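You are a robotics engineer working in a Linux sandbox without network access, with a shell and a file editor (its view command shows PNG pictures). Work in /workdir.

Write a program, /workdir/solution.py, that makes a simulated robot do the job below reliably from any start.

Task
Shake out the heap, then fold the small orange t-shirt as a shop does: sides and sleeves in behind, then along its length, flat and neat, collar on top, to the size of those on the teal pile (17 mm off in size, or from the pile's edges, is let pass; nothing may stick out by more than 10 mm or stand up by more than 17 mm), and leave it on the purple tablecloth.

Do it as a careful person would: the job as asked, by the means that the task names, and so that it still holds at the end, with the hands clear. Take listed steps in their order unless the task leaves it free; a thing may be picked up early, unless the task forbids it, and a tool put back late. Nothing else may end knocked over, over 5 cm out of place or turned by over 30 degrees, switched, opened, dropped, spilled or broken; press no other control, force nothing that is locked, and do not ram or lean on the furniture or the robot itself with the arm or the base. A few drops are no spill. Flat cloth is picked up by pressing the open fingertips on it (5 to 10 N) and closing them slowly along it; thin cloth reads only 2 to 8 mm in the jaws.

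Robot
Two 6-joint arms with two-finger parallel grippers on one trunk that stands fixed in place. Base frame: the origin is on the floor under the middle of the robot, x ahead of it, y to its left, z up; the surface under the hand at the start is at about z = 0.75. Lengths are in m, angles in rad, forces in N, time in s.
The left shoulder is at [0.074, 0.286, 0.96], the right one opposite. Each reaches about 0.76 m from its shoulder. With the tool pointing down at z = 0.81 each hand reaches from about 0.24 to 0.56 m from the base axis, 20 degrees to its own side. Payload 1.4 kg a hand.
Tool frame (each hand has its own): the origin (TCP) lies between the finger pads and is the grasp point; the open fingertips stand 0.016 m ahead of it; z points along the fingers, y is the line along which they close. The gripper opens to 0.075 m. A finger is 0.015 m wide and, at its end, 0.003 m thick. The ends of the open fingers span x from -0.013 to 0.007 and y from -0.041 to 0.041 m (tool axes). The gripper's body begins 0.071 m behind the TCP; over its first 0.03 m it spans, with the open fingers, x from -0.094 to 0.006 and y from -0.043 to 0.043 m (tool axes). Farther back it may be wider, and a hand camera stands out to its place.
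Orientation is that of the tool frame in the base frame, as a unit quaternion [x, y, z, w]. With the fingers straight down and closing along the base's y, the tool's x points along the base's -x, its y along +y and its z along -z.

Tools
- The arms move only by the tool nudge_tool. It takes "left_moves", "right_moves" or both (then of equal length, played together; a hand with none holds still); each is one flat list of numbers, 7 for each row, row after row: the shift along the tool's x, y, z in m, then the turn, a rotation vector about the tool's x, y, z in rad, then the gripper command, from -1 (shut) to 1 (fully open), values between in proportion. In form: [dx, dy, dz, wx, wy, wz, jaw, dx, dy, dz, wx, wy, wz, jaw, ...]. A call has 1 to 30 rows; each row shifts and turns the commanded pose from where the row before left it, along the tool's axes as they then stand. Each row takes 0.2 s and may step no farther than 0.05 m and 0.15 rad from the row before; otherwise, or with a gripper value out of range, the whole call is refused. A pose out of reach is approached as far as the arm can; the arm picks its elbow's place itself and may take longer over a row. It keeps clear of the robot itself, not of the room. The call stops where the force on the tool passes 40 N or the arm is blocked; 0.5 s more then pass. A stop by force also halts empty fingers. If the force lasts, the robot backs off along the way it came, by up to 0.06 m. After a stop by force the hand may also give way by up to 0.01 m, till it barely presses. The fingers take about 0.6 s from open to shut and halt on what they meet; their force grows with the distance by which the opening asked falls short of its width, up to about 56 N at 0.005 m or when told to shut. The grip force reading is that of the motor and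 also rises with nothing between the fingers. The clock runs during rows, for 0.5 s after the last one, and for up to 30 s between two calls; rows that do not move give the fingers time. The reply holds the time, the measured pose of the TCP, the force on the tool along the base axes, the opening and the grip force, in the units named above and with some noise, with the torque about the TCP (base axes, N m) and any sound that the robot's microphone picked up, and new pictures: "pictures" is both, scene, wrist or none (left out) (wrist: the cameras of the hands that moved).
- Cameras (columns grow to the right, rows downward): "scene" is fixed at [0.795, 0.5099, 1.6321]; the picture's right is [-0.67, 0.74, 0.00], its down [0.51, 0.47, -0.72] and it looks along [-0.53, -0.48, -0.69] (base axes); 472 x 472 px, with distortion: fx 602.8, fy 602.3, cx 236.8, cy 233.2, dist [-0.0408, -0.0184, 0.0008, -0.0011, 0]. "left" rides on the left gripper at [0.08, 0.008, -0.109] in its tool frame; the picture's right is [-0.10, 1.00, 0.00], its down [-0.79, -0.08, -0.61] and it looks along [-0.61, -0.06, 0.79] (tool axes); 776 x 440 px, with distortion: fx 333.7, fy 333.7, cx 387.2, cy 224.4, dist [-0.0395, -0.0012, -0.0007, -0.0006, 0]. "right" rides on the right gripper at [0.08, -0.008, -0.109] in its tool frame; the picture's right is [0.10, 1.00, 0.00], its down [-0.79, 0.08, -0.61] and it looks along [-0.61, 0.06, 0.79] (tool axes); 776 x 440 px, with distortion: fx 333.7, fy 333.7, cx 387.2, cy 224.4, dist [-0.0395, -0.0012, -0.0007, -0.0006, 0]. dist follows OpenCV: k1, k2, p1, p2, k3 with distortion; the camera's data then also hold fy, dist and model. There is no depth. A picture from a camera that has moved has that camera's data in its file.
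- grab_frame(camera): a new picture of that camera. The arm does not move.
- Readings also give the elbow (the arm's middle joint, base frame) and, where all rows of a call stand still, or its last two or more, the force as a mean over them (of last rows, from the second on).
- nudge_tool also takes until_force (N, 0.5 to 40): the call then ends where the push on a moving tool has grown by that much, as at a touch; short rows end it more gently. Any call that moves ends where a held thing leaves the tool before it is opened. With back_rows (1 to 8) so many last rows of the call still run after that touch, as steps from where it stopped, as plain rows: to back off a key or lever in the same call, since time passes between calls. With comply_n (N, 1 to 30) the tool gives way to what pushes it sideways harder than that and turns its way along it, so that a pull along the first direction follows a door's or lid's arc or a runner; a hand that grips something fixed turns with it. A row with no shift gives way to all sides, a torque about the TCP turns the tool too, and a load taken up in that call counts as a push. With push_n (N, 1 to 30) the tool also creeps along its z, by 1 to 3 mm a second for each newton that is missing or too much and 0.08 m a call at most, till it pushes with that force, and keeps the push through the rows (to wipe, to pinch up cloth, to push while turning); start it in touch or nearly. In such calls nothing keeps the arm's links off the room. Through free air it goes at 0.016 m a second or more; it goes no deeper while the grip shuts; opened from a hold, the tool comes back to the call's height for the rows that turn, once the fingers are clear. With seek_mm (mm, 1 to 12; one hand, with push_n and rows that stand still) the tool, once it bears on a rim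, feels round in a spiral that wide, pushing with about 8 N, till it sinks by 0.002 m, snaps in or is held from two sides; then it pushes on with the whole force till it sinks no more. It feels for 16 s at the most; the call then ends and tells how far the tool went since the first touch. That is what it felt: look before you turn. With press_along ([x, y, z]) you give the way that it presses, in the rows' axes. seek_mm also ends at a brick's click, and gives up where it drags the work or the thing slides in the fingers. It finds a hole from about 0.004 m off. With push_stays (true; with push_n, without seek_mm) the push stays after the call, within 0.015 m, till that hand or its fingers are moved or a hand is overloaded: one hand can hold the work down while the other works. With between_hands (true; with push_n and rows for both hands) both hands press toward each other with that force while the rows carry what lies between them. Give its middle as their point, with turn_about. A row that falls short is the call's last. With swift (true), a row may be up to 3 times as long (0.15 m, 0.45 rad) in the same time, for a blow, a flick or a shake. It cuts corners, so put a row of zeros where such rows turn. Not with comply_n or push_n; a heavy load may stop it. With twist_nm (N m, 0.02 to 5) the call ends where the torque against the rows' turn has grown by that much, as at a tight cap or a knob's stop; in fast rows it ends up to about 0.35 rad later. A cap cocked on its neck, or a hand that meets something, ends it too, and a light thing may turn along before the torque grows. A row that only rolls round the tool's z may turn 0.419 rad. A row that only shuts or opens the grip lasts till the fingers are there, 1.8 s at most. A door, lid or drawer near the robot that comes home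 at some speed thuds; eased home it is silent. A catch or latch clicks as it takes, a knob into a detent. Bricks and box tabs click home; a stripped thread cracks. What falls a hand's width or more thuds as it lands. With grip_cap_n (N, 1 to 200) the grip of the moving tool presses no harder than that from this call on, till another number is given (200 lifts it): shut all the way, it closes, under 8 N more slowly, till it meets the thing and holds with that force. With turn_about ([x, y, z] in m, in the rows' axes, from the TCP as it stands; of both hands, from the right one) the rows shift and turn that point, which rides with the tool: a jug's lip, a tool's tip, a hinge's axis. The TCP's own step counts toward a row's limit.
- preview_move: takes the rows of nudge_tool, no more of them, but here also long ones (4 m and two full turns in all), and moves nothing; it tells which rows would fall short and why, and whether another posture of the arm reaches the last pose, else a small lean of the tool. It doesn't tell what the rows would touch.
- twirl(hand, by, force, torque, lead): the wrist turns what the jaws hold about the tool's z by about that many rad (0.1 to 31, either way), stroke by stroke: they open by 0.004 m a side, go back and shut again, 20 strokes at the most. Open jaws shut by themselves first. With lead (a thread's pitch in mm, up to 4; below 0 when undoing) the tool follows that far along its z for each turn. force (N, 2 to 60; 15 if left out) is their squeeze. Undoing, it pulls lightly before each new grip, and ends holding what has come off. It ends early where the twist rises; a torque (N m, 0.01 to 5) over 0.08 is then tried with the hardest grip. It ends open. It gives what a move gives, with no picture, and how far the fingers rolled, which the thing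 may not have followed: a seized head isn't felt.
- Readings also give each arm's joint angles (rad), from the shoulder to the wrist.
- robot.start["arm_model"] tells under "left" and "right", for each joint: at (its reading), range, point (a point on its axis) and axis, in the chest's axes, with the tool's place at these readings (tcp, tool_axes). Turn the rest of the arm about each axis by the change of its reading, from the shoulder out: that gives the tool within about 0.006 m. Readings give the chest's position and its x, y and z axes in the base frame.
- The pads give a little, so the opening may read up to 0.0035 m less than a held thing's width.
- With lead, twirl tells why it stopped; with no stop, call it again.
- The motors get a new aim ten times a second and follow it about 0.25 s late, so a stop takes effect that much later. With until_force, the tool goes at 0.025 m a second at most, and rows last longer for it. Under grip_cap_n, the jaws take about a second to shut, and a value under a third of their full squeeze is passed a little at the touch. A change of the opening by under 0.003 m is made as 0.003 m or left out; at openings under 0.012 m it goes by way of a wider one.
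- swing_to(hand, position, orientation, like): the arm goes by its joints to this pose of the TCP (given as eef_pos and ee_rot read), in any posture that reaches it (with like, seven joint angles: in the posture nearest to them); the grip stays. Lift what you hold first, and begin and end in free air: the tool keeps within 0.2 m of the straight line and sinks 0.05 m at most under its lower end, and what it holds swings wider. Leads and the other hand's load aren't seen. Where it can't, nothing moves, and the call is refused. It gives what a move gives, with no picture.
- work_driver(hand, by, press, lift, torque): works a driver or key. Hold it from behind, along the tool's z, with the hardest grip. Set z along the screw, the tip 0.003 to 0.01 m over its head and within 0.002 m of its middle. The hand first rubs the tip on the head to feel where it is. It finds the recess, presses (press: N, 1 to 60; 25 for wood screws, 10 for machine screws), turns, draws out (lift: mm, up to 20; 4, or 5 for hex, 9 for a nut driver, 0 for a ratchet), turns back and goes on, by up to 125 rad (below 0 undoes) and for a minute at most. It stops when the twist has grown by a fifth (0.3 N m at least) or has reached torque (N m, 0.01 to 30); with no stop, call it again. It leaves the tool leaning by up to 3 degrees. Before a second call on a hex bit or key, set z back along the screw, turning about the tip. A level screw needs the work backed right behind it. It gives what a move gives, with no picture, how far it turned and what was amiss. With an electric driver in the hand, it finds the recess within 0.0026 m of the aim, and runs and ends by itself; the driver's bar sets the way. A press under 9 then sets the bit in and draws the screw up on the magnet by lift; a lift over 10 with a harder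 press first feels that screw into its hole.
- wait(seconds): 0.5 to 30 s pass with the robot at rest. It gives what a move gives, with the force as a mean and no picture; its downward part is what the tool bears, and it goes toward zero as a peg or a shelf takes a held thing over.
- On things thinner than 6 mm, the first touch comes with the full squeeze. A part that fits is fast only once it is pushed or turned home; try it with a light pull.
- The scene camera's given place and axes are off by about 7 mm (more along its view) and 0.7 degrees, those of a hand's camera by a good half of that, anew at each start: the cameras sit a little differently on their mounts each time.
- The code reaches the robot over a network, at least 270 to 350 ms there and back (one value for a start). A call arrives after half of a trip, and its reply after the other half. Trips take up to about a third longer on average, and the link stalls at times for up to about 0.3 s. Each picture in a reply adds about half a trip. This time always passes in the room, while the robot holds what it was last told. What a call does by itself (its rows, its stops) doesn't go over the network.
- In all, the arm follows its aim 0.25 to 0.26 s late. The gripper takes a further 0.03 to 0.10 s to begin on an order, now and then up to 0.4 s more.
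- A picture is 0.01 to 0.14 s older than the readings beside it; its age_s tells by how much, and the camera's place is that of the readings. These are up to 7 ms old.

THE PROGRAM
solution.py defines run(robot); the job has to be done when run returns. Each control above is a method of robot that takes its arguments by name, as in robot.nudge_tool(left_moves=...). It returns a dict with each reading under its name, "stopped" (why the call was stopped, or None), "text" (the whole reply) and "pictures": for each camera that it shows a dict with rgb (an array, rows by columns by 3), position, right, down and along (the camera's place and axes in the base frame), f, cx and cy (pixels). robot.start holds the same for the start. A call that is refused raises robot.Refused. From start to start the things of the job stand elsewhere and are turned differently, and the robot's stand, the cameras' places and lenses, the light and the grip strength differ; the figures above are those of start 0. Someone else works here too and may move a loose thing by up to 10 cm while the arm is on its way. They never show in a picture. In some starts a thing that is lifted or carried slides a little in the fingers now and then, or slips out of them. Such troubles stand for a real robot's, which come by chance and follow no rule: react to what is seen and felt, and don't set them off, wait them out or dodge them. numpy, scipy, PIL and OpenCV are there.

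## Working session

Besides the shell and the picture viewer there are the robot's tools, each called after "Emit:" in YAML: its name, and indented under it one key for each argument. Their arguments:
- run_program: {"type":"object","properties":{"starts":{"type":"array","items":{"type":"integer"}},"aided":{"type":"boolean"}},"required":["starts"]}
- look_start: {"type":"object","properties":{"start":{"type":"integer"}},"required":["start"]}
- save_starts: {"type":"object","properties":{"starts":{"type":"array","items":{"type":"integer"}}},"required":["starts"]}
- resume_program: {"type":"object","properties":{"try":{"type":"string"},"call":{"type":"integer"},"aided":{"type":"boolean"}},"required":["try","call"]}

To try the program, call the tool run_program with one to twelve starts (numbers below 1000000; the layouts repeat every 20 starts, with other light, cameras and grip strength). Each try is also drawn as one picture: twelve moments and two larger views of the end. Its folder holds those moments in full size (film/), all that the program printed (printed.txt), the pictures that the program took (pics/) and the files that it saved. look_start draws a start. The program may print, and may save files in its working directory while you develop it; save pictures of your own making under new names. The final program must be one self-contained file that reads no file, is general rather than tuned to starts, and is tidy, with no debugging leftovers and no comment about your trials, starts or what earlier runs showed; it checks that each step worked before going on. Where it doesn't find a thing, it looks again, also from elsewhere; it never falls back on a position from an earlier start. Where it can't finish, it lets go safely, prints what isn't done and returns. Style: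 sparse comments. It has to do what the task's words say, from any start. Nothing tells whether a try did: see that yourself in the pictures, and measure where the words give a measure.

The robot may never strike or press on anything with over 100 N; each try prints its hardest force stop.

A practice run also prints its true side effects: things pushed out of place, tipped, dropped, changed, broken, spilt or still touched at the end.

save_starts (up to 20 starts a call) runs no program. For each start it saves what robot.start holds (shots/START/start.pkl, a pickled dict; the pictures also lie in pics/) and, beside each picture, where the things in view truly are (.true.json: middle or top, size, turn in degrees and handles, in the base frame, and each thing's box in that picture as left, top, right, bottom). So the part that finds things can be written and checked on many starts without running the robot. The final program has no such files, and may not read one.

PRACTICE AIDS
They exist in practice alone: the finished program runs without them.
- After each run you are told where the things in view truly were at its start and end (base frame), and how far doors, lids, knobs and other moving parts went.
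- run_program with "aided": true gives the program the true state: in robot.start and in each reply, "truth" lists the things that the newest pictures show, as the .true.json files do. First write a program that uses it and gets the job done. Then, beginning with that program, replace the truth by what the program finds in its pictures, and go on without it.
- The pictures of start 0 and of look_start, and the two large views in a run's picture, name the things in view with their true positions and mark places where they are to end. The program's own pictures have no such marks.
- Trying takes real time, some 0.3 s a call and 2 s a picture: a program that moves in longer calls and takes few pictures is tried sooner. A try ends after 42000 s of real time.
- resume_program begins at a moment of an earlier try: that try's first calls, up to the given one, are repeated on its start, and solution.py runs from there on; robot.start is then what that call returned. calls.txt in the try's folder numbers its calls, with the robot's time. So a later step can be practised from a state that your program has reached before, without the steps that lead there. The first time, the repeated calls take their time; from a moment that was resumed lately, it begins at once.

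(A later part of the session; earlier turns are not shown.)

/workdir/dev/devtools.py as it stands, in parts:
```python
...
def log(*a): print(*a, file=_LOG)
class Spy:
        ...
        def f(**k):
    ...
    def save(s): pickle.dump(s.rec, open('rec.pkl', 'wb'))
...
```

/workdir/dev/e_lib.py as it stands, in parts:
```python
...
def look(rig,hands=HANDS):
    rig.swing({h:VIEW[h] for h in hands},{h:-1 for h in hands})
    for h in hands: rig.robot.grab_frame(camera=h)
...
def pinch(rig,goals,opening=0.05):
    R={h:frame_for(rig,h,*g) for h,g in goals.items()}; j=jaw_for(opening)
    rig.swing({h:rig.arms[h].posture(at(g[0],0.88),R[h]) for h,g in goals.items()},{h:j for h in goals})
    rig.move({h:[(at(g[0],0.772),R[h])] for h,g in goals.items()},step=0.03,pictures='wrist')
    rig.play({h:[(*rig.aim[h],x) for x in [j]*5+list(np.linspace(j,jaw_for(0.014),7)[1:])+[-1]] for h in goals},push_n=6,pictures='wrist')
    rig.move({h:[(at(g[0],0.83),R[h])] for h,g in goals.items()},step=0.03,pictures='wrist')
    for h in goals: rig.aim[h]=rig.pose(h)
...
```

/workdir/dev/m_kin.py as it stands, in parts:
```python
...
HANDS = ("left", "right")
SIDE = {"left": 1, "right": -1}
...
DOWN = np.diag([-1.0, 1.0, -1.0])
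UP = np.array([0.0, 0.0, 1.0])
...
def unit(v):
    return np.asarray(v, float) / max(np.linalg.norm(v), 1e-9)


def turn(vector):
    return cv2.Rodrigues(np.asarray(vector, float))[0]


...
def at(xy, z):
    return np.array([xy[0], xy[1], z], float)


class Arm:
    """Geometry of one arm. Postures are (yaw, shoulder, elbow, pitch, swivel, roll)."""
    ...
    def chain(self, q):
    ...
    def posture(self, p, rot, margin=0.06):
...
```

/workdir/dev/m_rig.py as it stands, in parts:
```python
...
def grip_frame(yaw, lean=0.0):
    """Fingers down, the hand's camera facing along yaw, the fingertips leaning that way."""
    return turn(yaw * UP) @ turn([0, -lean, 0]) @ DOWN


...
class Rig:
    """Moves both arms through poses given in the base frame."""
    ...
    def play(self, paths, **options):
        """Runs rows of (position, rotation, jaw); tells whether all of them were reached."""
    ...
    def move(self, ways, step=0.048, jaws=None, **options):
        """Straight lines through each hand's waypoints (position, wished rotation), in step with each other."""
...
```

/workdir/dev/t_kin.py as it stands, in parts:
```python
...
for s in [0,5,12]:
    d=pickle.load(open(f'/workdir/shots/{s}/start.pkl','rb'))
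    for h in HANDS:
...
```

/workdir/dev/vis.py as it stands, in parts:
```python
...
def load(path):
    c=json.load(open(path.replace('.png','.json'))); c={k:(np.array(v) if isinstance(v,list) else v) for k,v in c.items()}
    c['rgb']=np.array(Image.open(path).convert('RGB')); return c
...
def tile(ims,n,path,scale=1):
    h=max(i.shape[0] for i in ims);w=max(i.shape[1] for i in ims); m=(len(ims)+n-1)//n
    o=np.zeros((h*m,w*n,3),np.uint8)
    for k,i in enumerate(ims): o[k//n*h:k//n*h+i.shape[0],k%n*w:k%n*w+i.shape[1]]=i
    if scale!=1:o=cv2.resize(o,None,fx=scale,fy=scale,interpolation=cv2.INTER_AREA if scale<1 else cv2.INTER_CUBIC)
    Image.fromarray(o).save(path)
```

```bash
cd /workdir/dev && head -8 ../runs/006_start0/log.txt | cut -c1-300; tail -qn1 ../runs/006*/log.txt | cut -c1-300; sed '/^def run/,$d' e1.py > e_lib.py; cat > e2.py <<'EOF'
def run(robot):
    robot=Spy(robot); rig=Rig(robot) if 'left_eef_pos' in robot.start else None
    try:
        log(list(robot.start))
        robot.grab_frame(camera='left'); C=np.array(robot.shirt['own_corners']); c=np.array(robot.shirt['centre'])
        d0=unit((c-C[0])[:2]); d1=unit((c-C[1])[:2])
        pinch(rig,{'left':(C[0,:2]+0.018*d0,d0)})
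        pinch(rig,{'right':(C[1,:2]+0.018*d1,d1)})
        def both(pts,S): return {h:[(np.array([x,-0.17+SIDE[h]*S/2,z]),grip_frame(-SIDE[h]*0.9,0.3)) for x,z in pts] for h in HANDS}
        S=0.255
        rig.move(both([(0.4,1.0),(0.42,1.2)],S),pictures='both')
        rig.play({h:[(rig.aim[h][0]-dz*UP,rig.aim[h][1],-1) for dz in [0.06,0]*3] for h in HANDS},swift=True,pictures='both')
        rig.move(both([(0.52,1.14),(0.52,1.08),(0.26,0.82),(0.23,0.785)],S),step=0.035,pictures='both')
        rig.play({h:[(*rig.aim[h],0.3)] for h in HANDS})
        rig.move(both([(0.22,0.9)],S+0.08))
        look(rig); robot.grab_frame(camera='scene')
    except Exception: log(traceback.format_exc())
    finally: robot.save()
EOF
cat m_kin.py m_rig.py devtools.py e_lib.py e2.py > ../solution.py
```

```text
/workdir/runs/006_start0 0
#1 [    0|   0.0] previ  left_moves=1 every row is in reach
every row is in reach
#2 [    3|   4.6] nudge  left_moves=16 right_moves=16 | l [0.327 0.155 1.383] F=[0.6, 1.2, 2.6] w=0.0 g=42.9 | r [ 0.354 -0.228  1.383] F=[0.2, -0.2, 1.9] w=0.0 g=43.0
#3 [    5|   5.7] nudge  left_moves=1 right_moves=1 pictures=wrist | l [0.327 0.155 1.383] F=[1.4, 0.2, 1.7] w=0.0 g=43.3 | r [ 0.354 -0.227  1.383] F=[1.3, -1.3, 2.4] w=0.0 g=43.3
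#4 [    7|   8.2] nudge  left_moves=6 right_moves=6 | l [0.275 0.143 1.317] F=[1.0, 0.0, 1.2] w=0.0 g=42.9 | r [ 0.32  -0.208  1.358] F=[0.1, -0.4, -2.5] w=0.0 g=43.0
#5 [    9|   9.3] nudge  left_moves=1 right_moves=1 pictures=wrist | l [0.275 0.143 1.317] F=[-0.3, -0.5, 1.3] w=0.0 g=43.0 | r [ 0.32  -0.208  1.358] F=[0.1, -0.2, -1.2] w=0.0 g=42.9
#6 [   10|  11.6] nudge  left_moves=5 right_moves=5 | l [0.424 0.184 1.141] F=[-3.2, -1.3, -1.8] w=0.0 g=42.8 | r [ 0.319 -0.204  1.347] F=[1.2, -1.3, 2.8] w=0.0 g=43.3
#45 [   88|  98.3] nudge  left_moves=1 right_moves=1 pictures=wrist | l [0.318 0.172 0.902] F=[2.3, -0.5, -0.1] w=0.0 g=43.1 | r [ 0.335 -0.345  0.939] F=[2.1, -0.8, 0.8] w=0.0 g=43.3
#45 [   83|  92.0] nudge  left_moves=1 right_moves=1 pictures=wrist | l [0.36  0.161 0.972] F=[-2.2, 0.4, -1.5] w=0.0 g=40.8 | r [ 0.42  -0.42   0.977] F=[-1.0, -0.1, -1.6] w=0.0 g=39.9
#45 [   87|  96.0] nudge  left_moves=1 right_moves=1 pictures=wrist | l [0.325 0.266 0.929] F=[-0.8, 0.3, -0.1] w=0.0 g=42.6 | r [ 0.359 -0.343  0.904] F=[2.0, -0.5, -0.1] w=0.0 g=42.4
#45 [   88|  96.4] nudge  left_moves=1 right_moves=1 pictures=wrist | l [0.394 0.179 0.987] F=[-2.7, 0.4, -0.8] w=0.0 g=45.1 | r [ 0.411 -0.37   0.974] F=[1.7, 0.3, 0.2] w=0.0 g=39.8
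```

Emit:
resume_program:
  try: "005_start6"
  call: 35
  aided: true

```text
start 6: the program ran to its end; ended at 153 s after 14 calls; force stops 0; side effects: tee child is still touched; picture: runs/007_start6/film.png
truly, at the start (base frame, m): purple tablecloth top [0.48, -0.14, 0.75], turned -90.0 degrees; small orange t-shirt middle [0.375, 0.148, 0.784], its own corners (two of the hem, then the upper outer ends) [[0.305, 0.14, 0.752], [0.363, 0.151, 0.751], [0.409, 0.051, 0.751], [0.323, 0.224, 0.751]], the middle of its top edge [0.463, 0.126, 0.752], 19% lying open; folded teal t-shirt middle [0.664, 0.122, 0.781], turned -77.0 degrees; folded teal t-shirt middle [0.666, 0.12, 0.76], turned -79.0 degrees
truly, at the end (base frame, m): purple tablecloth top [0.48, -0.14, 0.75], turned -90.0 degrees; small orange t-shirt middle [0.314, -0.093, 0.765], its own corners (two of the hem, then the upper outer ends) [[0.247, -0.068, 0.792], [0.232, -0.283, 0.754], [0.309, -0.118, 0.752], [0.531, -0.058, 0.757]], the middle of its top edge [0.282, 0.001, 0.756], 29% lying open
```

```bash
cd /workdir/runs; ls; cut -c1-260 007*/log.txt
```

```text
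002_start1
003_start1
004_start1
004_start3
004_start7
004_start9
005_start0
005_start1
005_start10
005_start11
005_start2
005_start3
005_start4
005_start5
005_start6
005_start7
005_start8
005_start9
006_start0
006_start2
006_start5
006_start8
007_start6
['stopped', 'text', 'time', 'left_eef_pos', 'left_ee_rot', 'left_wrist_force', 'left_ft_torque', 'left_width', 'left_grip_force', 'left_joint angles', 'left_elbow', 'right_eef_pos', 'right_ee_rot', 'right_wrist_force', 'right_ft_torque', 'right_width', 'right_
#1 [    1|   0.0] grab_  camera=left taken
      truth [[0.271, -0.162, 0.771], [0.473, -0.362, 0.761], [0.384, -0.224, 0.751], [0.478, 0.116, 0.758]] [0.268, -0.005, 0.757] 0.49 0.787
#2 [    6| 113.9] nudge  left_moves=30 | l [ 0.347 -0.093  0.96 ] F=[-2.3, 4.0, -1.2] w=50.0 g=0.0
#3 [    7| 116.3] nudge  left_moves=8 | l [ 0.285 -0.159  0.884] F=[1.1, -1.4, 1.4] w=50.0 g=0.0
#4 [   12| 117.9] nudge  left_moves=4 pictures=wrist | l [ 0.284 -0.161  0.778] F=[-0.2, -0.5, 4.1] w=50.0 g=0.1
#5 [   48| 121.9] nudge  left_moves=12 push_n=6 pictures=wrist | l [ 0.288 -0.159  0.777] F=[-0.5, -1.5, 8.9] w=4.8 g=53.7
#6 [   62| 123.5] nudge  left_moves=2 pictures=wrist | l [ 0.285 -0.158  0.823] F=[-0.3, 4.0, -1.4] w=4.8 g=52.8
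#7 [  110| 130.5] nudge  right_moves=30 | r [ 0.465 -0.339  0.901] F=[0.9, 0.3, 1.1] w=50.3 g=0.1
#8 [  120| 131.9] nudge  right_moves=3 | r [ 0.465 -0.337  0.879] F=[1.0, -0.6, 0.7] w=50.3 g=0.1
#9 [  131| 133.5] nudge  right_moves=4 pictures=wrist | r [ 0.465 -0.336  0.77 ] F=[-0.3, 0.2, 4.9] w=50.3 g=0.0
#10 [  159| 137.7] nudge  right_moves=12 push_n=6 pictures=wrist | r [ 0.457 -0.34   0.77 ] F=[-1.9, 0.2, 6.8] w=1.9 g=53.2
#11 [  169| 139.2] nudge  right_moves=3 pictures=wrist | r [ 0.469 -0.342  0.827] F=[0.1, 0.6, -1.3] w=1.9 g=53.1
#12 [  218| 144.6] nudge  left_moves=21 right_moves=21 pictures=both | l [ 0.421 -0.044  1.194] F=[0.2, -2.3, -1.4] w=4.4 g=53.0 | r [ 0.415 -0.295  1.198] F=[1.3, 0.9, 3.1] w=1.9 g=52.9
#13 [  255| 147.4] nudge  left_moves=6 right_moves=6 swift=True pictures=both | l [ 0.42  -0.042  1.199] F=[-2.2, 1.6, -4.0] w=4.4 g=52.7 | r [ 0.419 -0.295  1.202] F=[-2.1, 2.4, -3.2] w=1.9 g=53.0
#14 [  310| 152.4] nudge  left_moves=18 right_moves=18 pictures=both | l [ 0.236 -0.053  0.791] F=[1.1, -0.8, 5.3] w=4.4 g=53.4 | r [ 0.236 -0.294  0.786] F=[2.2, 2.1, -0.9] w=1.9 g=53.1 right hand out of reach, approached as far as the arm can: row 18 (row 18
Traceback (most recent call last):
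  File "solution.py", line 269, in run
    rig.move(both([(0.52,1.14),(0.52,1.08),(0.26,0.82),(0.23,0.785)],S),step=0.035,pictures='both')
    ~~~~~~~~^^^^^^^^^^^^^^^^^^^^^^^^^^^^^^^^^^^^^^^^^^^^^^^^^^^^^^^^^^^^^^^^^^^^^^^^^^^^^^^^^^^^^^^
  File "solution.py", line 191, in move
    raise Setback("a move was cut short: " + (self.state["stopped"] or "out of reach"))
<run_path>.Setback: a move was cut short: out of reach
```

```bash
cd /workdir/runs; grep '^#14' 007*/log.txt | cut -c200-; head -1 007*/log.txt | cut -c250-; cd ../dev; python3 -c "
from vis import *
import glob
fs=sorted(glob.glob(f'../runs/007_start6/pics/*.png')); print([f.split('/')[-1] for f in fs])
tile([load(f)['rgb'] for f in fs[-15:]],3,'../pics/a.png',0.7)
"
```

```text
ut of reach, approached as far as the arm can: row 18 (row 18: the arm would meet the robot's body; short by 0.006 m and 0.0 rad)
h', 'right_grip_force', 'right_joint angles', 'right_elbow', "left joints allow a turn about the tool's z of", "right joints allow a turn about the tool's z of", 'chest position', 'chest axes', 'truth', 'pictures', 'arm_model']
['052_left.png', '056_left.png', '057_left.png', '059_left.png', '063_right.png', '064_right.png', '066_right.png', '067_left.png', '067_right.png', '067_scene.png', '068_left.png', '068_right.png', '068_scene.png', '069_left.png', '069_right.png', '069_scene.png']
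```

View /workdir/pics/a.png

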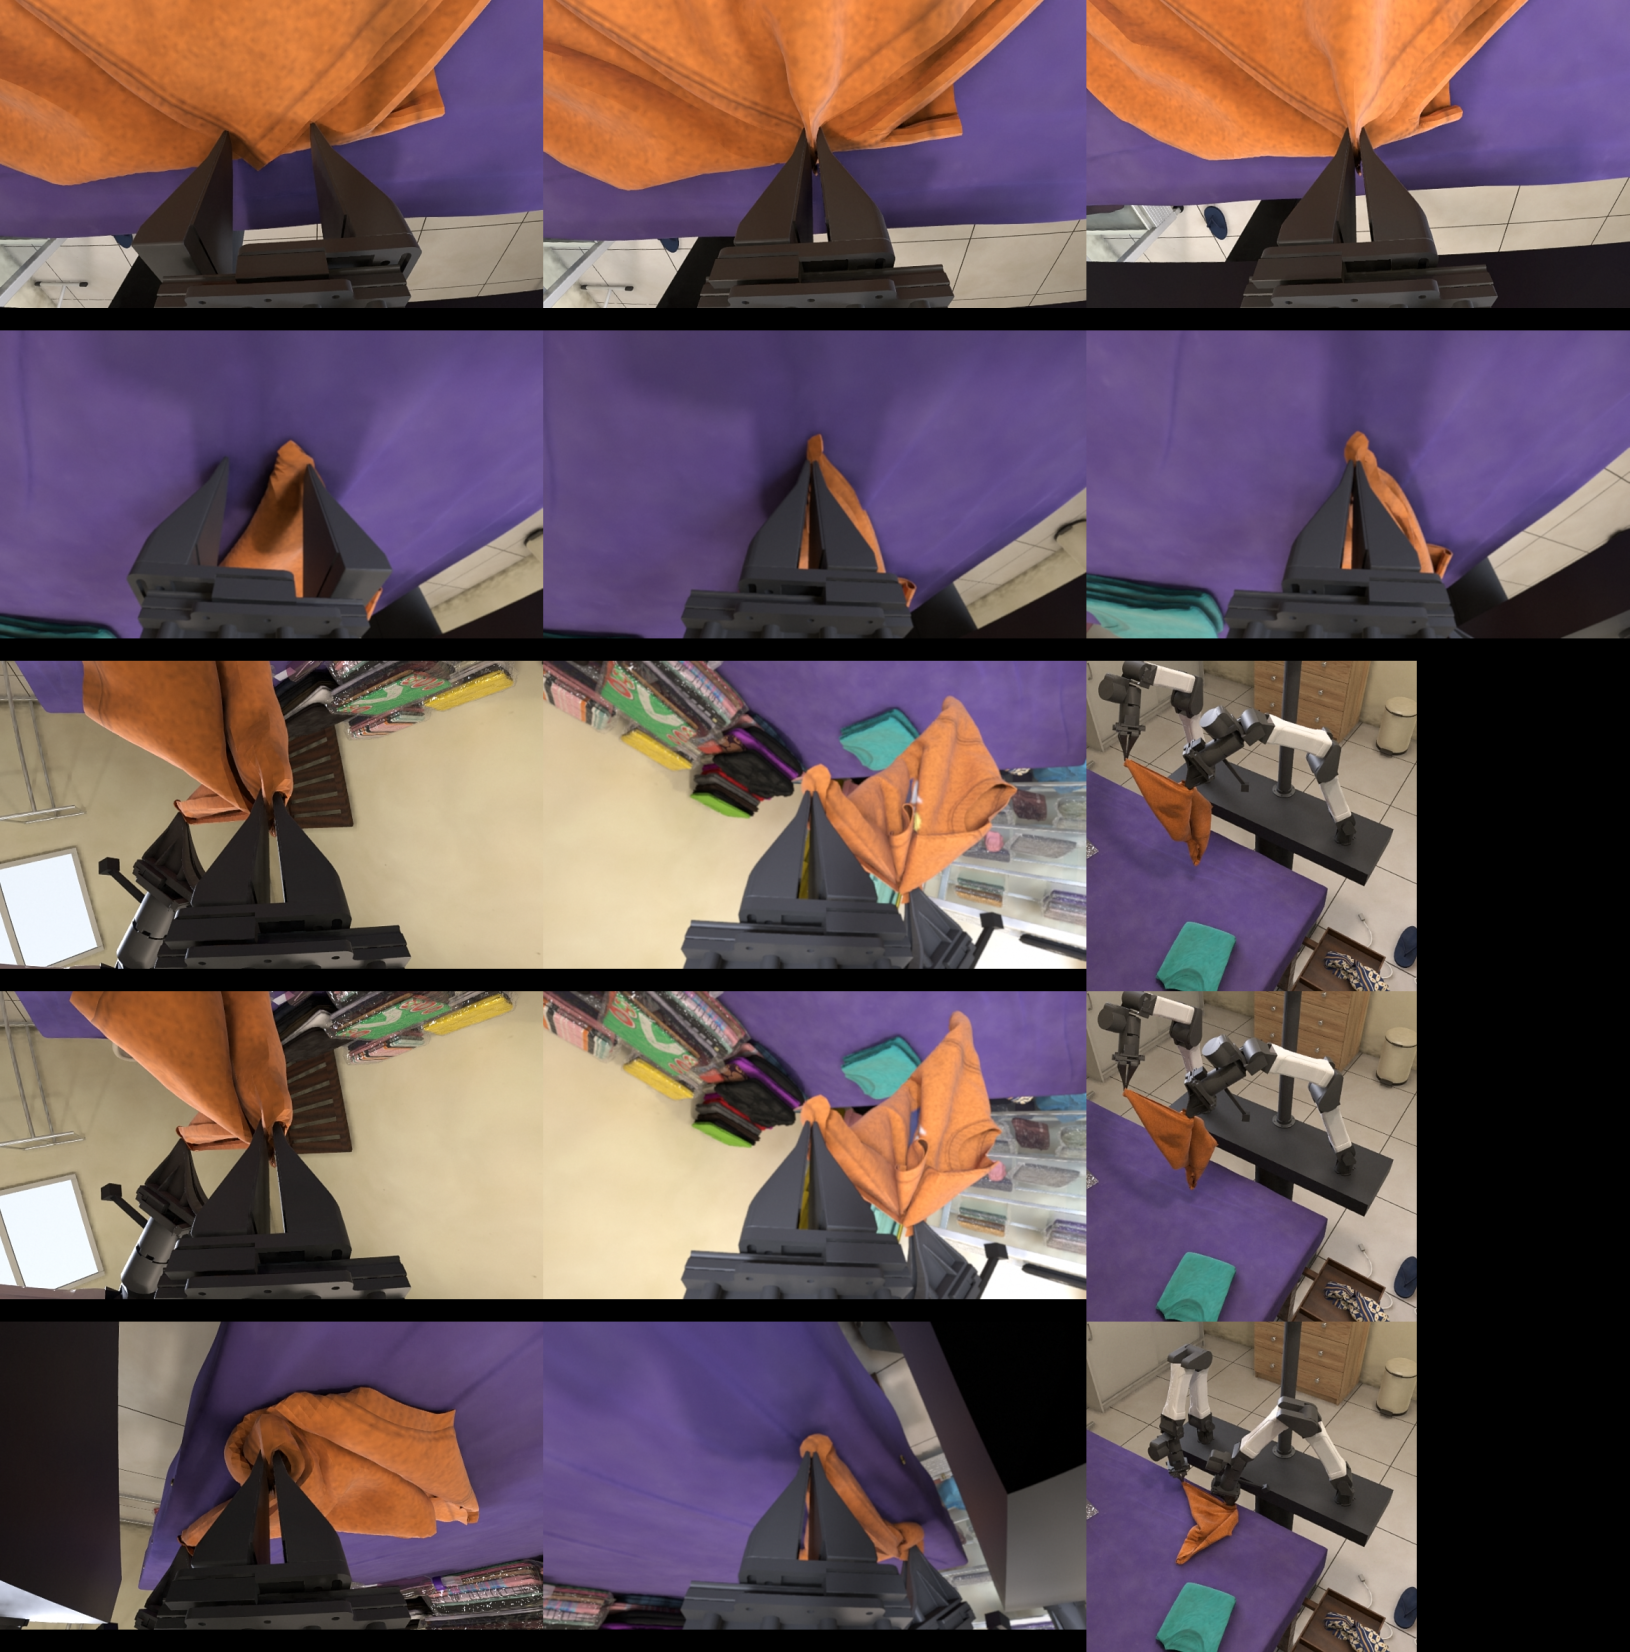

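```bash
cd /workdir/dev && cat > t_cal.py <<'EOF'
from m_kin import *
import pickle,vis,glob,sys,os,time
np.set_printoptions(precision=2,suppress=True,linewidth=200)
s=int(sys.argv[1]); d=pickle.load(open(f'/workdir/shots/{s}/start.pkl','rb'))
arms={h:Arm(d['arm_model'][h],d['chest position']) for h in HANDS}
rec=[r[4] for r in pickle.load(open(f'../runs/006_start{s}/rec.pkl','rb')) if r[4].get('pictures')]
V=[]
for h in HANDS:
    fs=sorted(glob.glob(f'../runs/006_start{s}/pics/*_{h}.png'))
    for f,r in zip(fs,[d]+rec):
        c=vis.load(f); c['h']=h; c['p']=np.array(r[h+'_eef_pos']); c['R']=Rotation.from_quat(r[h+'_ee_rot']).as_matrix(); c['q']=np.array(r[h+'_joint angles'])[arms[h].used]; V.append(c)
c=dict(d['pictures']['scene']); c['h']='scene'; V.append(c)
mask=np.ones((440,776),np.uint8); cv2.fillPoly(mask,[np.array([[160,440],[180,340],[260,330],[270,290],[385,160],[500,280],[520,340],[610,360],[630,440]])],0)
mo=np.ones((440,776),np.uint8); mo[165:,110:680]=0
def rays(c,uv):
    K=np.array([[c['f'],0,c['cx']],[0,c['fy'],c['cy']],[0,0,1]]); x=cv2.undistortPoints(uv.reshape(-1,1,2).astype(float),K,np.array(c['dist'],float)).reshape(-1,2)
    r=np.c_[x,np.ones(len(x))]@Rotation.from_matrix(np.array([c['right'],c['down'],c['along']])).as_matrix(); return r/np.linalg.norm(r,axis=1)[:,None]
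fn=f'/tmp/match{s}.pkl'
if not os.path.exists(fn):
    sift=cv2.SIFT_create(2500,contrastThreshold=0.012,enable_precise_upscale=True)
    for i,c in enumerate(V):
        k,c['des']=sift.detectAndCompute(cv2.cvtColor(c['rgb'],cv2.COLOR_RGB2GRAY),None if c['h']=='scene' else mo if i%23==0 else mask)
        c['des']=np.sqrt(c['des']/c['des'].sum(1,keepdims=True)); c['uv']=np.array([x.pt for x in k]); c['rays']=rays(c,c['uv'])
    M=[]
    for i in range(len(V)):
        for j in range(i):
            a,b=V[i],V[j]; S=a['des']@b['des'].T; n=S.argmax(1); ar=np.arange(len(n)); best=S[ar,n]; mut=S.argmax(0)[n]==ar; S[ar,n]=0
            ok=mut&((1-best)<0.6*(1-S.max(1))); ra,rb=a['rays'][ok],b['rays'][n[ok]]
            if ok.sum()<12: continue
            F,inl=cv2.findFundamentalMat(a['uv'][ok],b['uv'][n[ok]],cv2.FM_RANSAC,2.5)
            if inl is None or inl.sum()<12: continue
            idx=np.random.permutation(np.flatnonzero(inl))[:30]; uv=a['uv'][ok][idx].astype(int)
            M+=[(i,j,*x,*y,*col) for x,y,col in zip(ra[idx],rb[idx],a['rgb'][uv[:,1],uv[:,0]])]
    pickle.dump(np.array(M),open(fn,'wb'))
M=pickle.load(open(fn,'rb')); I,J=M[:,0].astype(int),M[:,1].astype(int); RA,RB=M[:,2:5],M[:,5:8]
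print('matches',len(M),'cross',np.sum((I>=23)&(J<23)&(I<46)),'scene',np.sum(I==46))
C0=np.array([c['position'] for c in V])
def build(mode):
    cols=[];names=[]
    def add(name,sig,f,sel):
        col=np.zeros((len(V),6))
        for i,c in enumerate(V):
            if sel(i,c): col[i]=f(c)
        cols.append(col*sig);names.append((name,sig))
    def about(c,ax,pt): return np.r_[ax,np.cross(ax,c['position']-pt)]
    for c in V[:-1]:
        c['ch']=arms[c['h']].chain(c['q']); P,A=c['ch'][2:]
        mass=[(1.2,(P[1]+P[2])/2,1),(0.9,(P[2]+P[3])/2,2),(0.45,P[4],3),(0.4,P[5],4),(0.6,P[5]+0.05*c['R'][:,2],5)]
        c['tau']=np.array([sum(m*np.cross(p-P[j],[0,0,-9.8])@A[j] for m,p,l in mass if l>=j) for j in range(6)])
    for h in HANDS:
        sel=lambda i,c:c['h']==h
        for j in range(6): add(f'{h}off',0.04,lambda c:about(c,c['ch'][3][j],c['ch'][2][j]),sel)
        for j in range(3): add(f'{h}mrot',0.007 if 'M' not in mode else 0.05,lambda c:about(c,c['R'][:,j],c['position']),sel)
        for j in range(3): add(f'{h}mpos',0.003 if 'M' not in mode else 0.01,lambda c:np.r_[0,0,0,c['R'][:,j]],sel)
        if 'g' in mode:
            for j in range(1,5): add(f'{h}sag',0.01,lambda c:about(c,c['ch'][3][j]*c['tau'][j],c['ch'][2][j]),sel)
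        if 'b' in mode:
            for j in range(1,5): add(f'{h}play',0.01,lambda c:about(c,c['ch'][3][j]*np.tanh(c['tau'][j]/0.1),c['ch'][2][j]),sel)
        if 's' in mode:
            for j in range(6): add(f'{h}scale',0.02,lambda c:about(c,c['ch'][3][j]*(c['q'][j]-V[0 if h=='left' else 23]['q'][j]),c['ch'][2][j]),sel)
        if 'B' in mode:
            for j in range(6): add(f'{h}base',0.005,lambda c:about(c,np.eye(3)[j],c['ch'][2][0]) if j<3 else np.eye(6)[j],sel)
    for j in range(6): add('scene',0.012 if j<3 else 0.007,lambda c:np.eye(6)[j],lambda i,c:c['h']=='scene')
    if 'f' in mode:
        for k in range(len(V)-1):
            for j in range(6): add('free',0.006 if j<3 else 0.002,lambda c:np.eye(6)[j],lambda i,c:i==k)
    return np.stack(cols,-1),names
def res(T):
    R=Rotation.from_rotvec(T[:,:3]).as_matrix(); C=C0+T[:,3:]+0.5*np.cross(T[:,:3],T[:,3:])
    a=np.einsum('nij,nj->ni',R[I],RA); b=np.einsum('nij,nj->ni',R[J],RB); t=C[J]-C[I]
    return a,b,t,C
def epi(a,b,t): return 334*np.sum(np.cross(a,b)*t,1)/np.sqrt(np.sum(np.cross(t,a)**2+np.cross(t,b)**2,1)+1e-5)
for mode in ['','g','gb','gs','gM','gB','gbsMB','gf']:
    G,names=build(mode); x=np.zeros(G.shape[2]); N=len(M)
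    for it,sc in enumerate([20,10,5,3,2,1,1,0.7,0.5,0.5,0.5,0.5]):
        a,b,t,C=res(G@x); r=epi(a,b,t); e=1e-6; E=np.eye(3)*e
        Ja=np.stack([epi(a+np.cross(w,a),b,t)-r for w in E]+[epi(a,b,t-w)-r for w in E],1)/e; Jb=np.c_[np.stack([epi(a,b+np.cross(w,b),t)-r for w in E],1)/e,-Ja[:,3:]]
        A=sparse.csr_matrix((np.c_[Ja,Jb].ravel(),(np.repeat(np.arange(N),12),np.c_[I[:,None]*6+np.arange(6),J[:,None]*6+np.arange(6)].ravel())),(N,len(V)*6))@G.reshape(-1,G.shape[2])
        w=1/(1+(r/sc)**2); H=(A.T*w)@A+np.eye(len(x)); x-=np.linalg.solve(H,(A.T*w)@r+x)
    n=np.cross(a,b); la=np.sum(np.cross(t,b)*n,1)/np.sum(n*n,1); P=C[I]+a*la[:,None]; col=M[:,8:]
    pur=(col[:,2]>col[:,1]*1.3)&(col[:,0]>col[:,1])&(np.linalg.norm(n,axis=1)>0.15)&(abs(r)<1)&(abs(P[:,2]-0.75)<0.03)&(P[:,0]<0.85)
    pl=np.linalg.lstsq(np.c_[P[pur,:2]-[0.45,-0.1],np.ones(pur.sum())],P[pur,2]-0.75,rcond=None)[0]
    print('MODE',mode,'med',np.median(abs(r)).round(3),'plane',pur.sum(),pl*1000)
    if mode in('g','gbsMB','gf'):
        out={}
        for (nm,sg),v in zip(names,x): out.setdefault(nm,[]).append(v*sg*1000)
        for nm,v in out.items():
            if nm=='free': print('  free rms',np.array(v).reshape(-1,6).std(0))
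            else: print('  ',nm,np.array(v).round(1),end='')
        print()
        T=G@x
        for i in [0,1,12,16,23,24,35,39]:
            c=V[i]; print('   tcp',(1000*(T[i,3:]+np.cross(T[i,:3],c['p']-c['position']))).round(0),np.degrees(T[i,:3]).round(1),end='')
        print()
EOF
time python3 t_cal.py 0; python3 t_cal.py 5
```

```text
matches 6940 cross 1643 scene 0
MODE  med 0.509 plane 86 [-14.42  22.51   3.75]
MODE g med 0.4 plane 92 [-4.55 28.08  0.63]
   leftoff [-5.1  1.2  9.6 48.5 -3.2 31.8]   leftmrot [ 1.4 -3.6 -1.4]   leftmpos [ 0.7  0.3 -4.1]   leftsag [ 0.9  1.3  9.4 13.6]   rightoff [ -6.9  -5.5   8.8  23.1 -36.  -49.4]   rightmrot [-2.   0.9 -2.7]   rightmpos [ 1.2  0.3 -5. ]   rightsag [ 0.9  0.7  5.5 20.4]   scene [0. 0. 0. 0. 0. 0.]
   tcp [-11.  11.   0.] [2.7 3.  2.2]   tcp [ -1.   5. -10.] [-1.1  6.   1.1]   tcp [-11.   7.   1.] [2.  3.8 2.2]   tcp [-15.   1.  -2.] [0.1 4.2 2.2]   tcp [-11.  -2.   4.] [0.9 2.9 2.6]   tcp [-9.  0. -2.] [-0.6 -0.   2. ]   tcp [-9.  1.  0.] [1.9 2.  2.6]   tcp [-8.  5.  2.] [2.8 1.4 2.6]
MODE gb med 0.393 plane 92 [-5.83 29.44  0.26]
MODE gs med 0.381 plane 88 [-8.46 30.53 -0.75]
MODE gM med 0.399 plane 93 [-4.76 28.42  0.75]
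MODE gB med 0.4 plane 89 [-7.13 28.81  0.17]
MODE gbsMB med 0.361 plane 89 [-5.87 36.29 -2.06]
   leftoff [-13.2  24.7  -7.6  53.4  -2.9   8.2]   leftmrot [  2.2  -3.9 -23.7]   leftmpos [ 1.  -2.4 -3.9]   leftsag [-2.2  3.4  8.8 12.2]   leftplay [ 1.5 -0.5  1.2  2.8]   leftscale [-0.5 23.7  2.1 -1.2  5.4  0.8]   leftbase [ 1.5 -1.6  0.2 -1.1 -0.  -0.3]   rightoff [ -4.9 -10.8  16.2   9.1 -36.3 -15.1]   rightmrot [ -1.6  -1.6 -34.8]   rightmpos [ 3.2 -2.6 -6.5]   rightsag [ 3.  -0.2  7.9  6.1]   rightplay [-0.7  1.  -1.7  3.8]   rightscale [ -5.4 -16.6   3.3   7.9   4.4  -0.2]   rightbase [-1.5  1.6 -0.1  1.1  0.   0.3]   scene [0. 0. 0. 0. 0. 0.]
   tcp [-10.  12.   1.] [2.8 2.9 2.6]   tcp [ -1.   6. -10.] [-1.1  5.9  1.5]   tcp [-10.   9.   1.] [2.2 3.6 2.6]   tcp [-16.   5.  -1.] [0.2 4.2 2.6]   tcp [-10.   1.   2.] [0.9 2.6 2.6]   tcp [-6.  2.  0.] [-0.6 -0.1  2.5]   tcp [-7.  1. -2.] [2.  1.7 2.7]   tcp [-5.  8.  1.] [2.6 1.1 2.8]
MODE gf med 0.216 plane 97 [-13.73  22.53   2.13]
   leftoff [-8.2  3.1 -3.2 57.3 -3.1 31. ]   leftmrot [-0.2 -3.6 -1. ]   leftmpos [ 0.3  0.  -3. ]   leftsag [0.6 1.5 6.7 4.7]   rightoff [ -5.6 -20.9  24.3  16.6 -35.4 -44.4]   rightmrot [ 0.4 -1.2 -3.7]   rightmpos [ 0.4  3.3 -1.3]   rightsag [ 1.2 -0.6  6.1  8.6]   scene [0. 0. 0. 0. 0. 0.]  free rms [1.75 2.36 2.38 1.08 0.61 1.31]

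   tcp [-9. 11.  1.] [2.9 2.7 2.3]   tcp [-1.  5. -8.] [-1.1  5.7  1.1]   tcp [-10.   7.   3.] [2.  3.5 2.2]   tcp [-14.   3.   0.] [0.  4.  2.3]   tcp [-11.   1.   2.] [1.  2.1 2.6]   tcp [-8.  3. -0.] [-0.7 -0.3  2.1]   tcp [-11.   3.  -2.] [2.  1.2 2.4]   tcp [-6.  9.  3.] [2.3 0.7 2.6]
matches 8912 cross 2136 scene 168
MODE  med 0.489 plane 575 [-30.44   2.    -2.97]
MODE g med 0.417 plane 592 [-30.28   4.79  -3.91]
   leftoff [-12.1  10.4  -2.3  30.6   5.8 -68.3]   leftmrot [ 2.6  8.3 -1.1]   leftmpos [0.3 4.  1.7]   leftsag [ 0.6  2.1  4.9 -0.2]   rightoff [  7.5  -8.8   5.4  -8.6 -25.5 -26.2]   rightmrot [ 2.6  3.4 -4.8]   rightmpos [-2.1  3.5 -4.1]   rightsag [0.9 1.5 2.4 7. ]   scene [ 2.3  3.3 14.9  1.1  4.5 -3.1]
   tcp [-4. 16. -8.] [ 2.3  2.5 -3.2]   tcp [  2.  -0. -14.] [ 1.8 -0.  -0.5]   tcp [-10.  13.  -7.] [ 1.   3.3 -3.2]   tcp [-13.  10. -10.] [ 0.7  2.1 -3. ]   tcp [-2.  8.  2.] [1.1 0.9 2.2]   tcp [-4.  0.  3.] [-0.5 -1.3  2.4]   tcp [2. 8. 2.] [1.3 0.4 2.4]   tcp [2. 9. 2.] [0.9 0.  2.5]
MODE gb med 0.405 plane 589 [-29.17   4.32  -4.29]
MODE gs med 0.4 plane 597 [-26.44   5.04  -3.13]
MODE gM med 0.415 plane 588 [-30.18   5.    -3.89]
MODE gB med 0.41 plane 600 [-26.3    5.85  -1.53]
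MODE gbsMB med 0.376 plane 596 [-24.55   7.12  -1.17]
   leftoff [ -4.   13.5 -13.2  39.8   6.  -61.1]   leftmrot [2.  9.  4.3]   leftmpos [0.  4.3 4.4]   leftsag [  0.1   1.5   3.3 -10.6]   leftplay [ 0.8 -0.8  1.9  4.8]   leftscale [-6.5  2.3 -0.2 -7.9 -3.9 -0.5]   leftbase [ 0.3  0.   0.1  3.5 -0.9  0.6]   rightoff [ -3.9   7.5  -8.1  -8.3 -25.4  13.9]   rightmrot [  2.9   3.7 -44.7]   rightmpos [-2.9 -1.4 -2.2]   rightsag [0.2 1.5 2.8 2.9]   rightplay [ 0.5 -0.5  3.1  3.3]   rightscale [-2.8  3.9  0.5 -1.4  0.2  0.6]   rightbase [ 0.8 -5.2 -0.1 -4.7 -0.1  1. ]   scene [ 0.8  8.  11.5  2.4  2.1 -3. ]
   tcp [-2. 13. -6.] [ 2.2  2.3 -3.5]   tcp [  4.  -7. -13.] [ 1.9 -0.1 -1. ]   tcp [-6.  9. -5.] [ 1.   3.2 -3.7]   tcp [-10.   5.  -9.] [ 0.8  2.  -3.6]   tcp [-3.  6.  2.] [1.1 0.7 1.5]   tcp [-6. -3.  4.] [-0.4 -1.4  1.7]   tcp [-0.  4.  3.] [1.4 0.3 1.8]   tcp [-1.  5.  2.] [ 0.9 -0.1  2. ]
MODE gf med 0.204 plane 653 [-22.89   1.35  -1.3 ]
   leftoff [ -9.6   6.9  -0.5  27.3   3.8 -68.4]   leftmrot [ 1.5  7.4 -0.3]   leftmpos [0.7 3.6 3.1]   leftsag [0.3 2.  6.9 0.6]   rightoff [  2.  -17.3  12.3  -6.6 -27.  -28. ]   rightmrot [ 3.8  0.1 -3.8]   rightmpos [ 0.1  4.2 -3.1]   rightsag [1.  0.5 1.6 3. ]   scene [ 0.8  5.4 16.   1.3  6.8 -0.9]  free rms [1.35 1.65 2.2  0.77 0.99 1.12]

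   tcp [-5. 15. -8.] [ 2.1  2.2 -3.5]   tcp [  1.  -3. -13.] [ 1.7 -0.2 -0.8]   tcp [-10.  13.  -7.] [ 0.8  3.  -3.1]   tcp [-13.   9. -10.] [ 0.6  1.8 -3.2]   tcp [-5.  6.  3.] [1.  0.6 2.2]   tcp [-7.  2.  6.] [-0.6 -1.4  2.2]   tcp [-0.  8.  4.] [1.2 0.1 2.1]   tcp [-0.  8.  3.] [ 0.7 -0.3  2.4]
real	0m25.641s
user	0m35.397s
sys	0m1.126s
```

```bash
cd /workdir/dev && cat > m_cam.py <<'EOF'


TABLE = 0.75
SHUT_FINGERS = np.array([[170, 440], [190, 350], [258, 335], [272, 285], [362, 172], [410, 172], [502, 285],
                         [516, 335], [600, 365], [620, 440]])
OPEN_FINGERS = np.array([[170, 440], [110, 350], [160, 280], [282, 160], [490, 160], [620, 280], [680, 345], [620, 440]])


class Flex:
    """How far an arm and its camera truly are from the readings: joint offsets, sag, play and the camera's mount."""

    SPREAD = np.array([0.01] * 3 + [0.04] * 3 + [0.002, 0.003, 0.01, 0.01] + [0.003] * 4 + [0.005] * 3 + [0.003] * 3)

    def __init__(self, arm):
        self.arm = arm
        self.values = np.zeros(len(self.SPREAD))

    def joint_terms(self, q):
        _, rot, points, axes = self.arm.chain(q)
        centres = np.array([points[1:3].mean(0), points[2:4].mean(0), points[4], points[5], points[5] + 0.05 * rot[:, 2]])
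        weights = np.outer([12, 9, 4.5, 4, 6], -UP)
        torque = np.array([np.cross(centres[j - 1:] - points[j], weights[j - 1:]).sum(0) @ axes[j] for j in range(1, 5)])
        loaded = np.eye(6)[:, 1:5]
        return np.c_[np.eye(6), loaded * torque, loaded * np.tanh(torque / 0.1)]

    def motion(self, q):
        """Rotation and shift that take what is read at posture q to where it truly is."""
        p0, rot0 = self.arm.chain(q)[:2]
        p1, rot1 = self.arm.chain(q + self.joint_terms(q) @ self.values[:-6])[:2]
        return rot1 @ rot0.T, p1 - rot1 @ rot0.T @ p0

    def camera(self, q, position, axes):
        tool = self.arm.chain(q)[1]
        rot, shift = self.motion(q)
        return rot @ (position + tool @ self.values[-3:]) + shift, rot @ turn(tool @ self.values[-6:-3]) @ axes

    def camera_slopes(self, q, position):
        _, tool, points, axes = self.arm.chain(q)
        return np.c_[np.c_[axes, np.cross(axes, position - points)].T @ self.joint_terms(q), np.kron(np.eye(2), tool)]


class View:
    """A hand camera's picture with the camera's corrected place."""

    def __init__(self, picture, hand, q, width, flex):
        self.rgb, self.hand, self.q, self.flex = np.asarray(picture["rgb"], np.uint8), hand, q, flex
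        self.matrix = np.array([[picture["f"], 0, picture["cx"]], [0, picture.get("fy", picture["f"]), picture["cy"]], [0, 0, 1]])
        self.dist = np.array(picture.get("dist", np.zeros(5)), float)
        axes = np.array([picture["right"], picture["down"], picture["along"]]).T
        self.read = np.array(picture["position"]), Rotation.from_matrix(axes).as_matrix()
        fingers = SHUT_FINGERS if width < 0.012 else OPEN_FINGERS
        self.free = cv2.fillPoly(np.ones(self.rgb.shape[:2], np.uint8), [fingers], 0)
        self.place(np.zeros(6))

    def place(self, extra):
        position, axes = self.flex.camera(self.q, *self.read)
        self.position, self.axes = position + extra[3:], turn(extra[:3]) @ axes

    def rays(self, pixels):
        flat = cv2.undistortPoints(np.reshape(pixels, (-1, 1, 2)).astype(float), self.matrix, self.dist)[:, 0]
        rays = np.c_[flat, np.ones(len(flat))]
        return rays / np.linalg.norm(rays, axis=1, keepdims=True)

    def pixels(self, points):
        local = (points - self.position) @ self.axes
        x, y = (local[..., i] / np.maximum(local[..., 2], 1e-3) for i in (0, 1))
        r = np.minimum(x * x + y * y, 3.5)
        k1, k2, p1, p2, k3 = self.dist
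        gain = 1 + r * (k1 + r * (k2 + r * k3)) + np.clip(2 * (p1 * y + p2 * x), -0.1, 0.1)
        return np.stack([(x * gain + p2 * r) * self.matrix[0, 0] + self.matrix[0, 2],
                         (y * gain + p1 * r) * self.matrix[1, 1] + self.matrix[1, 2]], axis=-1)

    def sample(self, image, points):
        pixels = np.clip(self.pixels(points), -9, 9999).astype(np.float32)
        return cv2.remap(image.astype(np.float32), pixels, None, cv2.INTER_LINEAR)


def is_purple(rgb):
    r, g, b = np.moveaxis(cv2.GaussianBlur(rgb.astype(np.float32), (0, 0), 1.5) + 2, -1, 0)
    return (b > 1.25 * g) & (r > 0.8 * g) & (r * b > 1.6 * g * g) & (r < 2.2 * g) & (b > 30)


def features(view):
    grey = np.log(view.rgb.mean(axis=2, dtype=np.float32) + 8)
    detail = cv2.GaussianBlur(grey, (0, 0), 0.8) - cv2.GaussianBlur(grey, (0, 0), 10)
    detail /= np.sqrt(cv2.GaussianBlur(detail ** 2, (0, 0), 10)) + 0.004
    sift = cv2.SIFT_create(3000, contrastThreshold=0.02, enable_precise_upscale=True)
    keys, codes = sift.detectAndCompute(np.clip(128 + 45 * detail, 0, 255).astype(np.uint8), view.free)
    pixels = np.array([k.pt for k in keys])
    room = ndimage.distance_transform_edt(is_purple(view.rgb))[tuple(pixels.astype(int).T[::-1])]
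    on_table = room > np.array([4 + 1.5 * k.size for k in keys])
    return view.rays(pixels), np.sqrt(codes / codes.sum(axis=1, keepdims=True)), on_table


def match_views(views):
    """Pairs of rays that show the same spot: view numbers, rays, and whether the spot is on the tablecloth."""
    found = [features(view) for view in views]
    rng, rows = np.random.default_rng(0), []
    for i, j in zip(*np.triu_indices(len(views), 1)):
        (rays_i, codes_i, table_i), (rays_j, codes_j, table_j) = found[i], found[j]
        likeness = codes_i @ codes_j.T
        own, other = np.arange(len(likeness)), likeness.argmax(axis=1)
        best, mutual = likeness[own, other], likeness.argmax(axis=0)[other] == own
        likeness[own, other] = 0
        own = own[mutual & (1 - best < 0.65 * (1 - likeness.max(axis=1)))]
        if len(own) < 12:
            continue
        a, b = rays_i[own], rays_j[other[own]]
        agree = cv2.findEssentialMat(a[:, :2] / a[:, 2:], b[:, :2] / b[:, 2:], np.eye(3), cv2.RANSAC, 0.999, 0.006)[1]
        if agree is None or agree.sum() < 10:
            continue
        own = rng.permutation(own[agree[:, 0] > 0])
        flat = table_i[own] & table_j[other[own]]
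        rows += [(i, j, *rays_i[k], *rays_j[other[k]], kind) for kind in (0, 1) for k in own[flat == kind][:40]]
    rows = np.reshape(rows, (-1, 9))
    return rows[:, :2].astype(int), rows[:, 2:8].reshape(-1, 2, 3), rows[:, 8] > 0


def ray_misses(rays, origins, on_table):
    """In pixels: how far two rays pass each other, and how far from the table top they meet."""
    a, b, base = rays[:, 0], rays[:, 1], origins[:, 1] - origins[:, 0]
    apart = np.sum(np.cross(a, b) * base, 1) / np.sqrt(np.sum(np.cross(base, a) ** 2 + np.cross(base, b) ** 2, 1) + 1e-5)
    towards = a * ((TABLE - origins[:, 0, 2]) / np.minimum(a[:, 2], -0.1))[:, None] - base
    along = np.cross(np.cross(base, b), b)
    off = np.sum(towards * along, 1) / np.linalg.norm(towards, axis=1) / (np.linalg.norm(along, axis=1) + 0.003)
    return 330 * np.r_[apart, 0.7 * off[on_table]]


def calibrate(views, flex):
    """Fits both arms' Flex so that all views agree; returns the number of spots that then match."""
    pairs, rays, on_table = match_views(views)
    rows = np.r_[pairs, pairs[on_table]]
    size = len(Flex.SPREAD)
    spread = np.r_[Flex.SPREAD, Flex.SPREAD, np.tile([0.0015] * 3 + [0.0005] * 3, len(views))]
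    slopes = np.c_[np.zeros((6 * len(views), 2 * size)), np.eye(6 * len(views))]
    for i, view in enumerate(views):
        first = size * HANDS.index(view.hand)
        slopes[6 * i:6 * i + 6, first:first + size] = view.flex.camera_slopes(view.q, view.position)
    values = np.zeros(len(spread))
    for scale in (30, 15, 8, 4, 2, 1.5, 1, 1, 0.7, 0.7, 0.7, 0.7, 0.7):
        flex["left"].values, flex["right"].values = values[:2 * size].reshape(2, size).copy()
        for view, extra in zip(views, values[2 * size:].reshape(-1, 6)):
            view.place(extra)
        world = np.einsum("nkij,nkj->nki", np.array([v.axes for v in views])[pairs], rays)
        origins = np.array([v.position for v in views])[pairs]
        misses = ray_misses(world, origins, on_table)
        jacobian = np.zeros((len(misses), 6 * len(views)))
        for k, nudge in enumerate(1e-6 * np.eye(6).reshape(6, 2, 3)):
            column = 6 * rows[:, k // 3] + k % 3
            for offset, moved in ((0, (world + np.cross(nudge, world), origins)), (3, (world, origins + nudge))):
                jacobian[np.arange(len(rows)), column + offset] = 1e6 * (ray_misses(*moved, on_table) - misses)
        jacobian = jacobian @ slopes * spread
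        weighted = jacobian.T / (1 + (misses / scale) ** 2)
        values -= spread * np.linalg.solve(weighted @ jacobian + np.eye(len(spread)), weighted @ misses + values / spread)
    return int(np.sum(np.abs(misses) < 1.5))
EOF
cat > t_cal2.py <<'EOF'
exec(open('m_kin.py').read()+open('m_cam.py').read())
import pickle,vis,glob,sys,os,time,json
np.set_printoptions(precision=1,suppress=True,linewidth=200)
ims=[]
for s in [0,2,5,8]:
    d=pickle.load(open(f'/workdir/shots/{s}/start.pkl','rb'))
    arms={h:Arm(d['arm_model'][h],d['chest position']) for h in HANDS}; flex={h:Flex(arms[h]) for h in HANDS}
    rec=[r[4] for r in pickle.load(open(f'../runs/006_start{s}/rec.pkl','rb')) if r[4].get('pictures')]
    V={h:[View(vis.load(f),h,np.array(r[h+'_joint angles'])[arms[h].used],r[h+'_width'],flex[h]) for f,r in zip(sorted(glob.glob(f'../runs/006_start{s}/pics/*_{h}.png')),[d]+rec)] for h in HANDS}
    mv=match_views
    def match_views(v,mv=mv):
        o=mv(v); print('  n',len(o[2]),o[2].sum(),end=' '); return o
    for sel in ([1,2,3,9,10,11,12,13,14],[8,4,5,15,16,17,18,19,20]):
        t=time.time(); n=calibrate([V[h][i] for h in HANDS for i in sel],flex); print(s,n,round(time.time()-t),end=' ')
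        for h in HANDS:
            for p,yaw in [((0.3,0.1*SIDE[h]),0),((0.48,0.25*SIDE[h]),-SIDE[h]*1.2)]:
                p=at(p,0.77); R,t=flex[h].motion(arms[h].posture(p,turn(yaw*UP)@DOWN)); print((R@p+t-p)*1000,end='')
        print()
        tr=[t for t in json.load(open(f'../shots/{s}/pics/000_left.true.json'))['things'] if 'orange' in t['name']][0]
        for h in HANDS:
            v=V[h][8 if sel[0]==1 else 1]; v.place(np.zeros(6)); p,R=arms[h].chain(v.q)[:2]; D,t=flex[h].motion(v.q)
            for P in [np.array(tr['own_corners'][2]),D@(p+R@[0,0,0.016])+t]:
                uv=v.pixels(P); im=cv2.resize(cv2.getRectSubPix(v.rgb,(41,41),tuple(map(float,uv))),(205,205),interpolation=cv2.INTER_CUBIC); cv2.circle(im,(102,102),2,(0,255,0),-1); ims.append(im)
    match_views=mv
vis.tile(ims,8,'../pics/a.png')
EOF
python3 t_cal2.py
```

```text
  n 2736 1293 0 3665 49 [-10.1   8.2   2.3][-15.2   5.4   0.4][-7.2 -2.7  2.1][-5.5  0.8 -1. ]
  n 1826 870 0 2343 49 [-10.8   8.5   0.6][-15.9   5.2  -1.3][-7.2 -2.2  2.2][-5.2  1.4 -0.8]
  n 1484 680 2 1893 36 [-5.   4.3 -2.2][-8.   2.9 -3. ][-0.7  2.8  0.9][-1.2  3.4  1.3]
  n 1559 735 2 2027 33 [-5.5  4.5 -1.4][-8.8  3.  -2.3][-0.2  2.  -0.2][-1.1  2.3 -0.2]
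  n 3269 1702 5 4516 39 [-3.1 12.4 -0.3][-4.7 10.3 -0.8][-3.4  7.5  1.8][ 1.7 10.5  0.1]
  n 3328 2075 5 4931 42 [-3.9 13.2  0.2][-6.  10.7 -0.6][-3.2  7.   1.8][ 2.  10.3  1.2]
  n 1319 502 8 1475 45 [  8.3 -15.2   1.4][ 13.  -12.8   2.2][ 4.7 -0.8  0.9][ 3.4 -5.2 -0.8]
  n 2021 984 8 2726 41 [  7.5 -16.5  -0.7][ 12.7 -14.7  -0.4][ 6.8 -3.3  1.4][ 4.1 -9.1  0. ]
```

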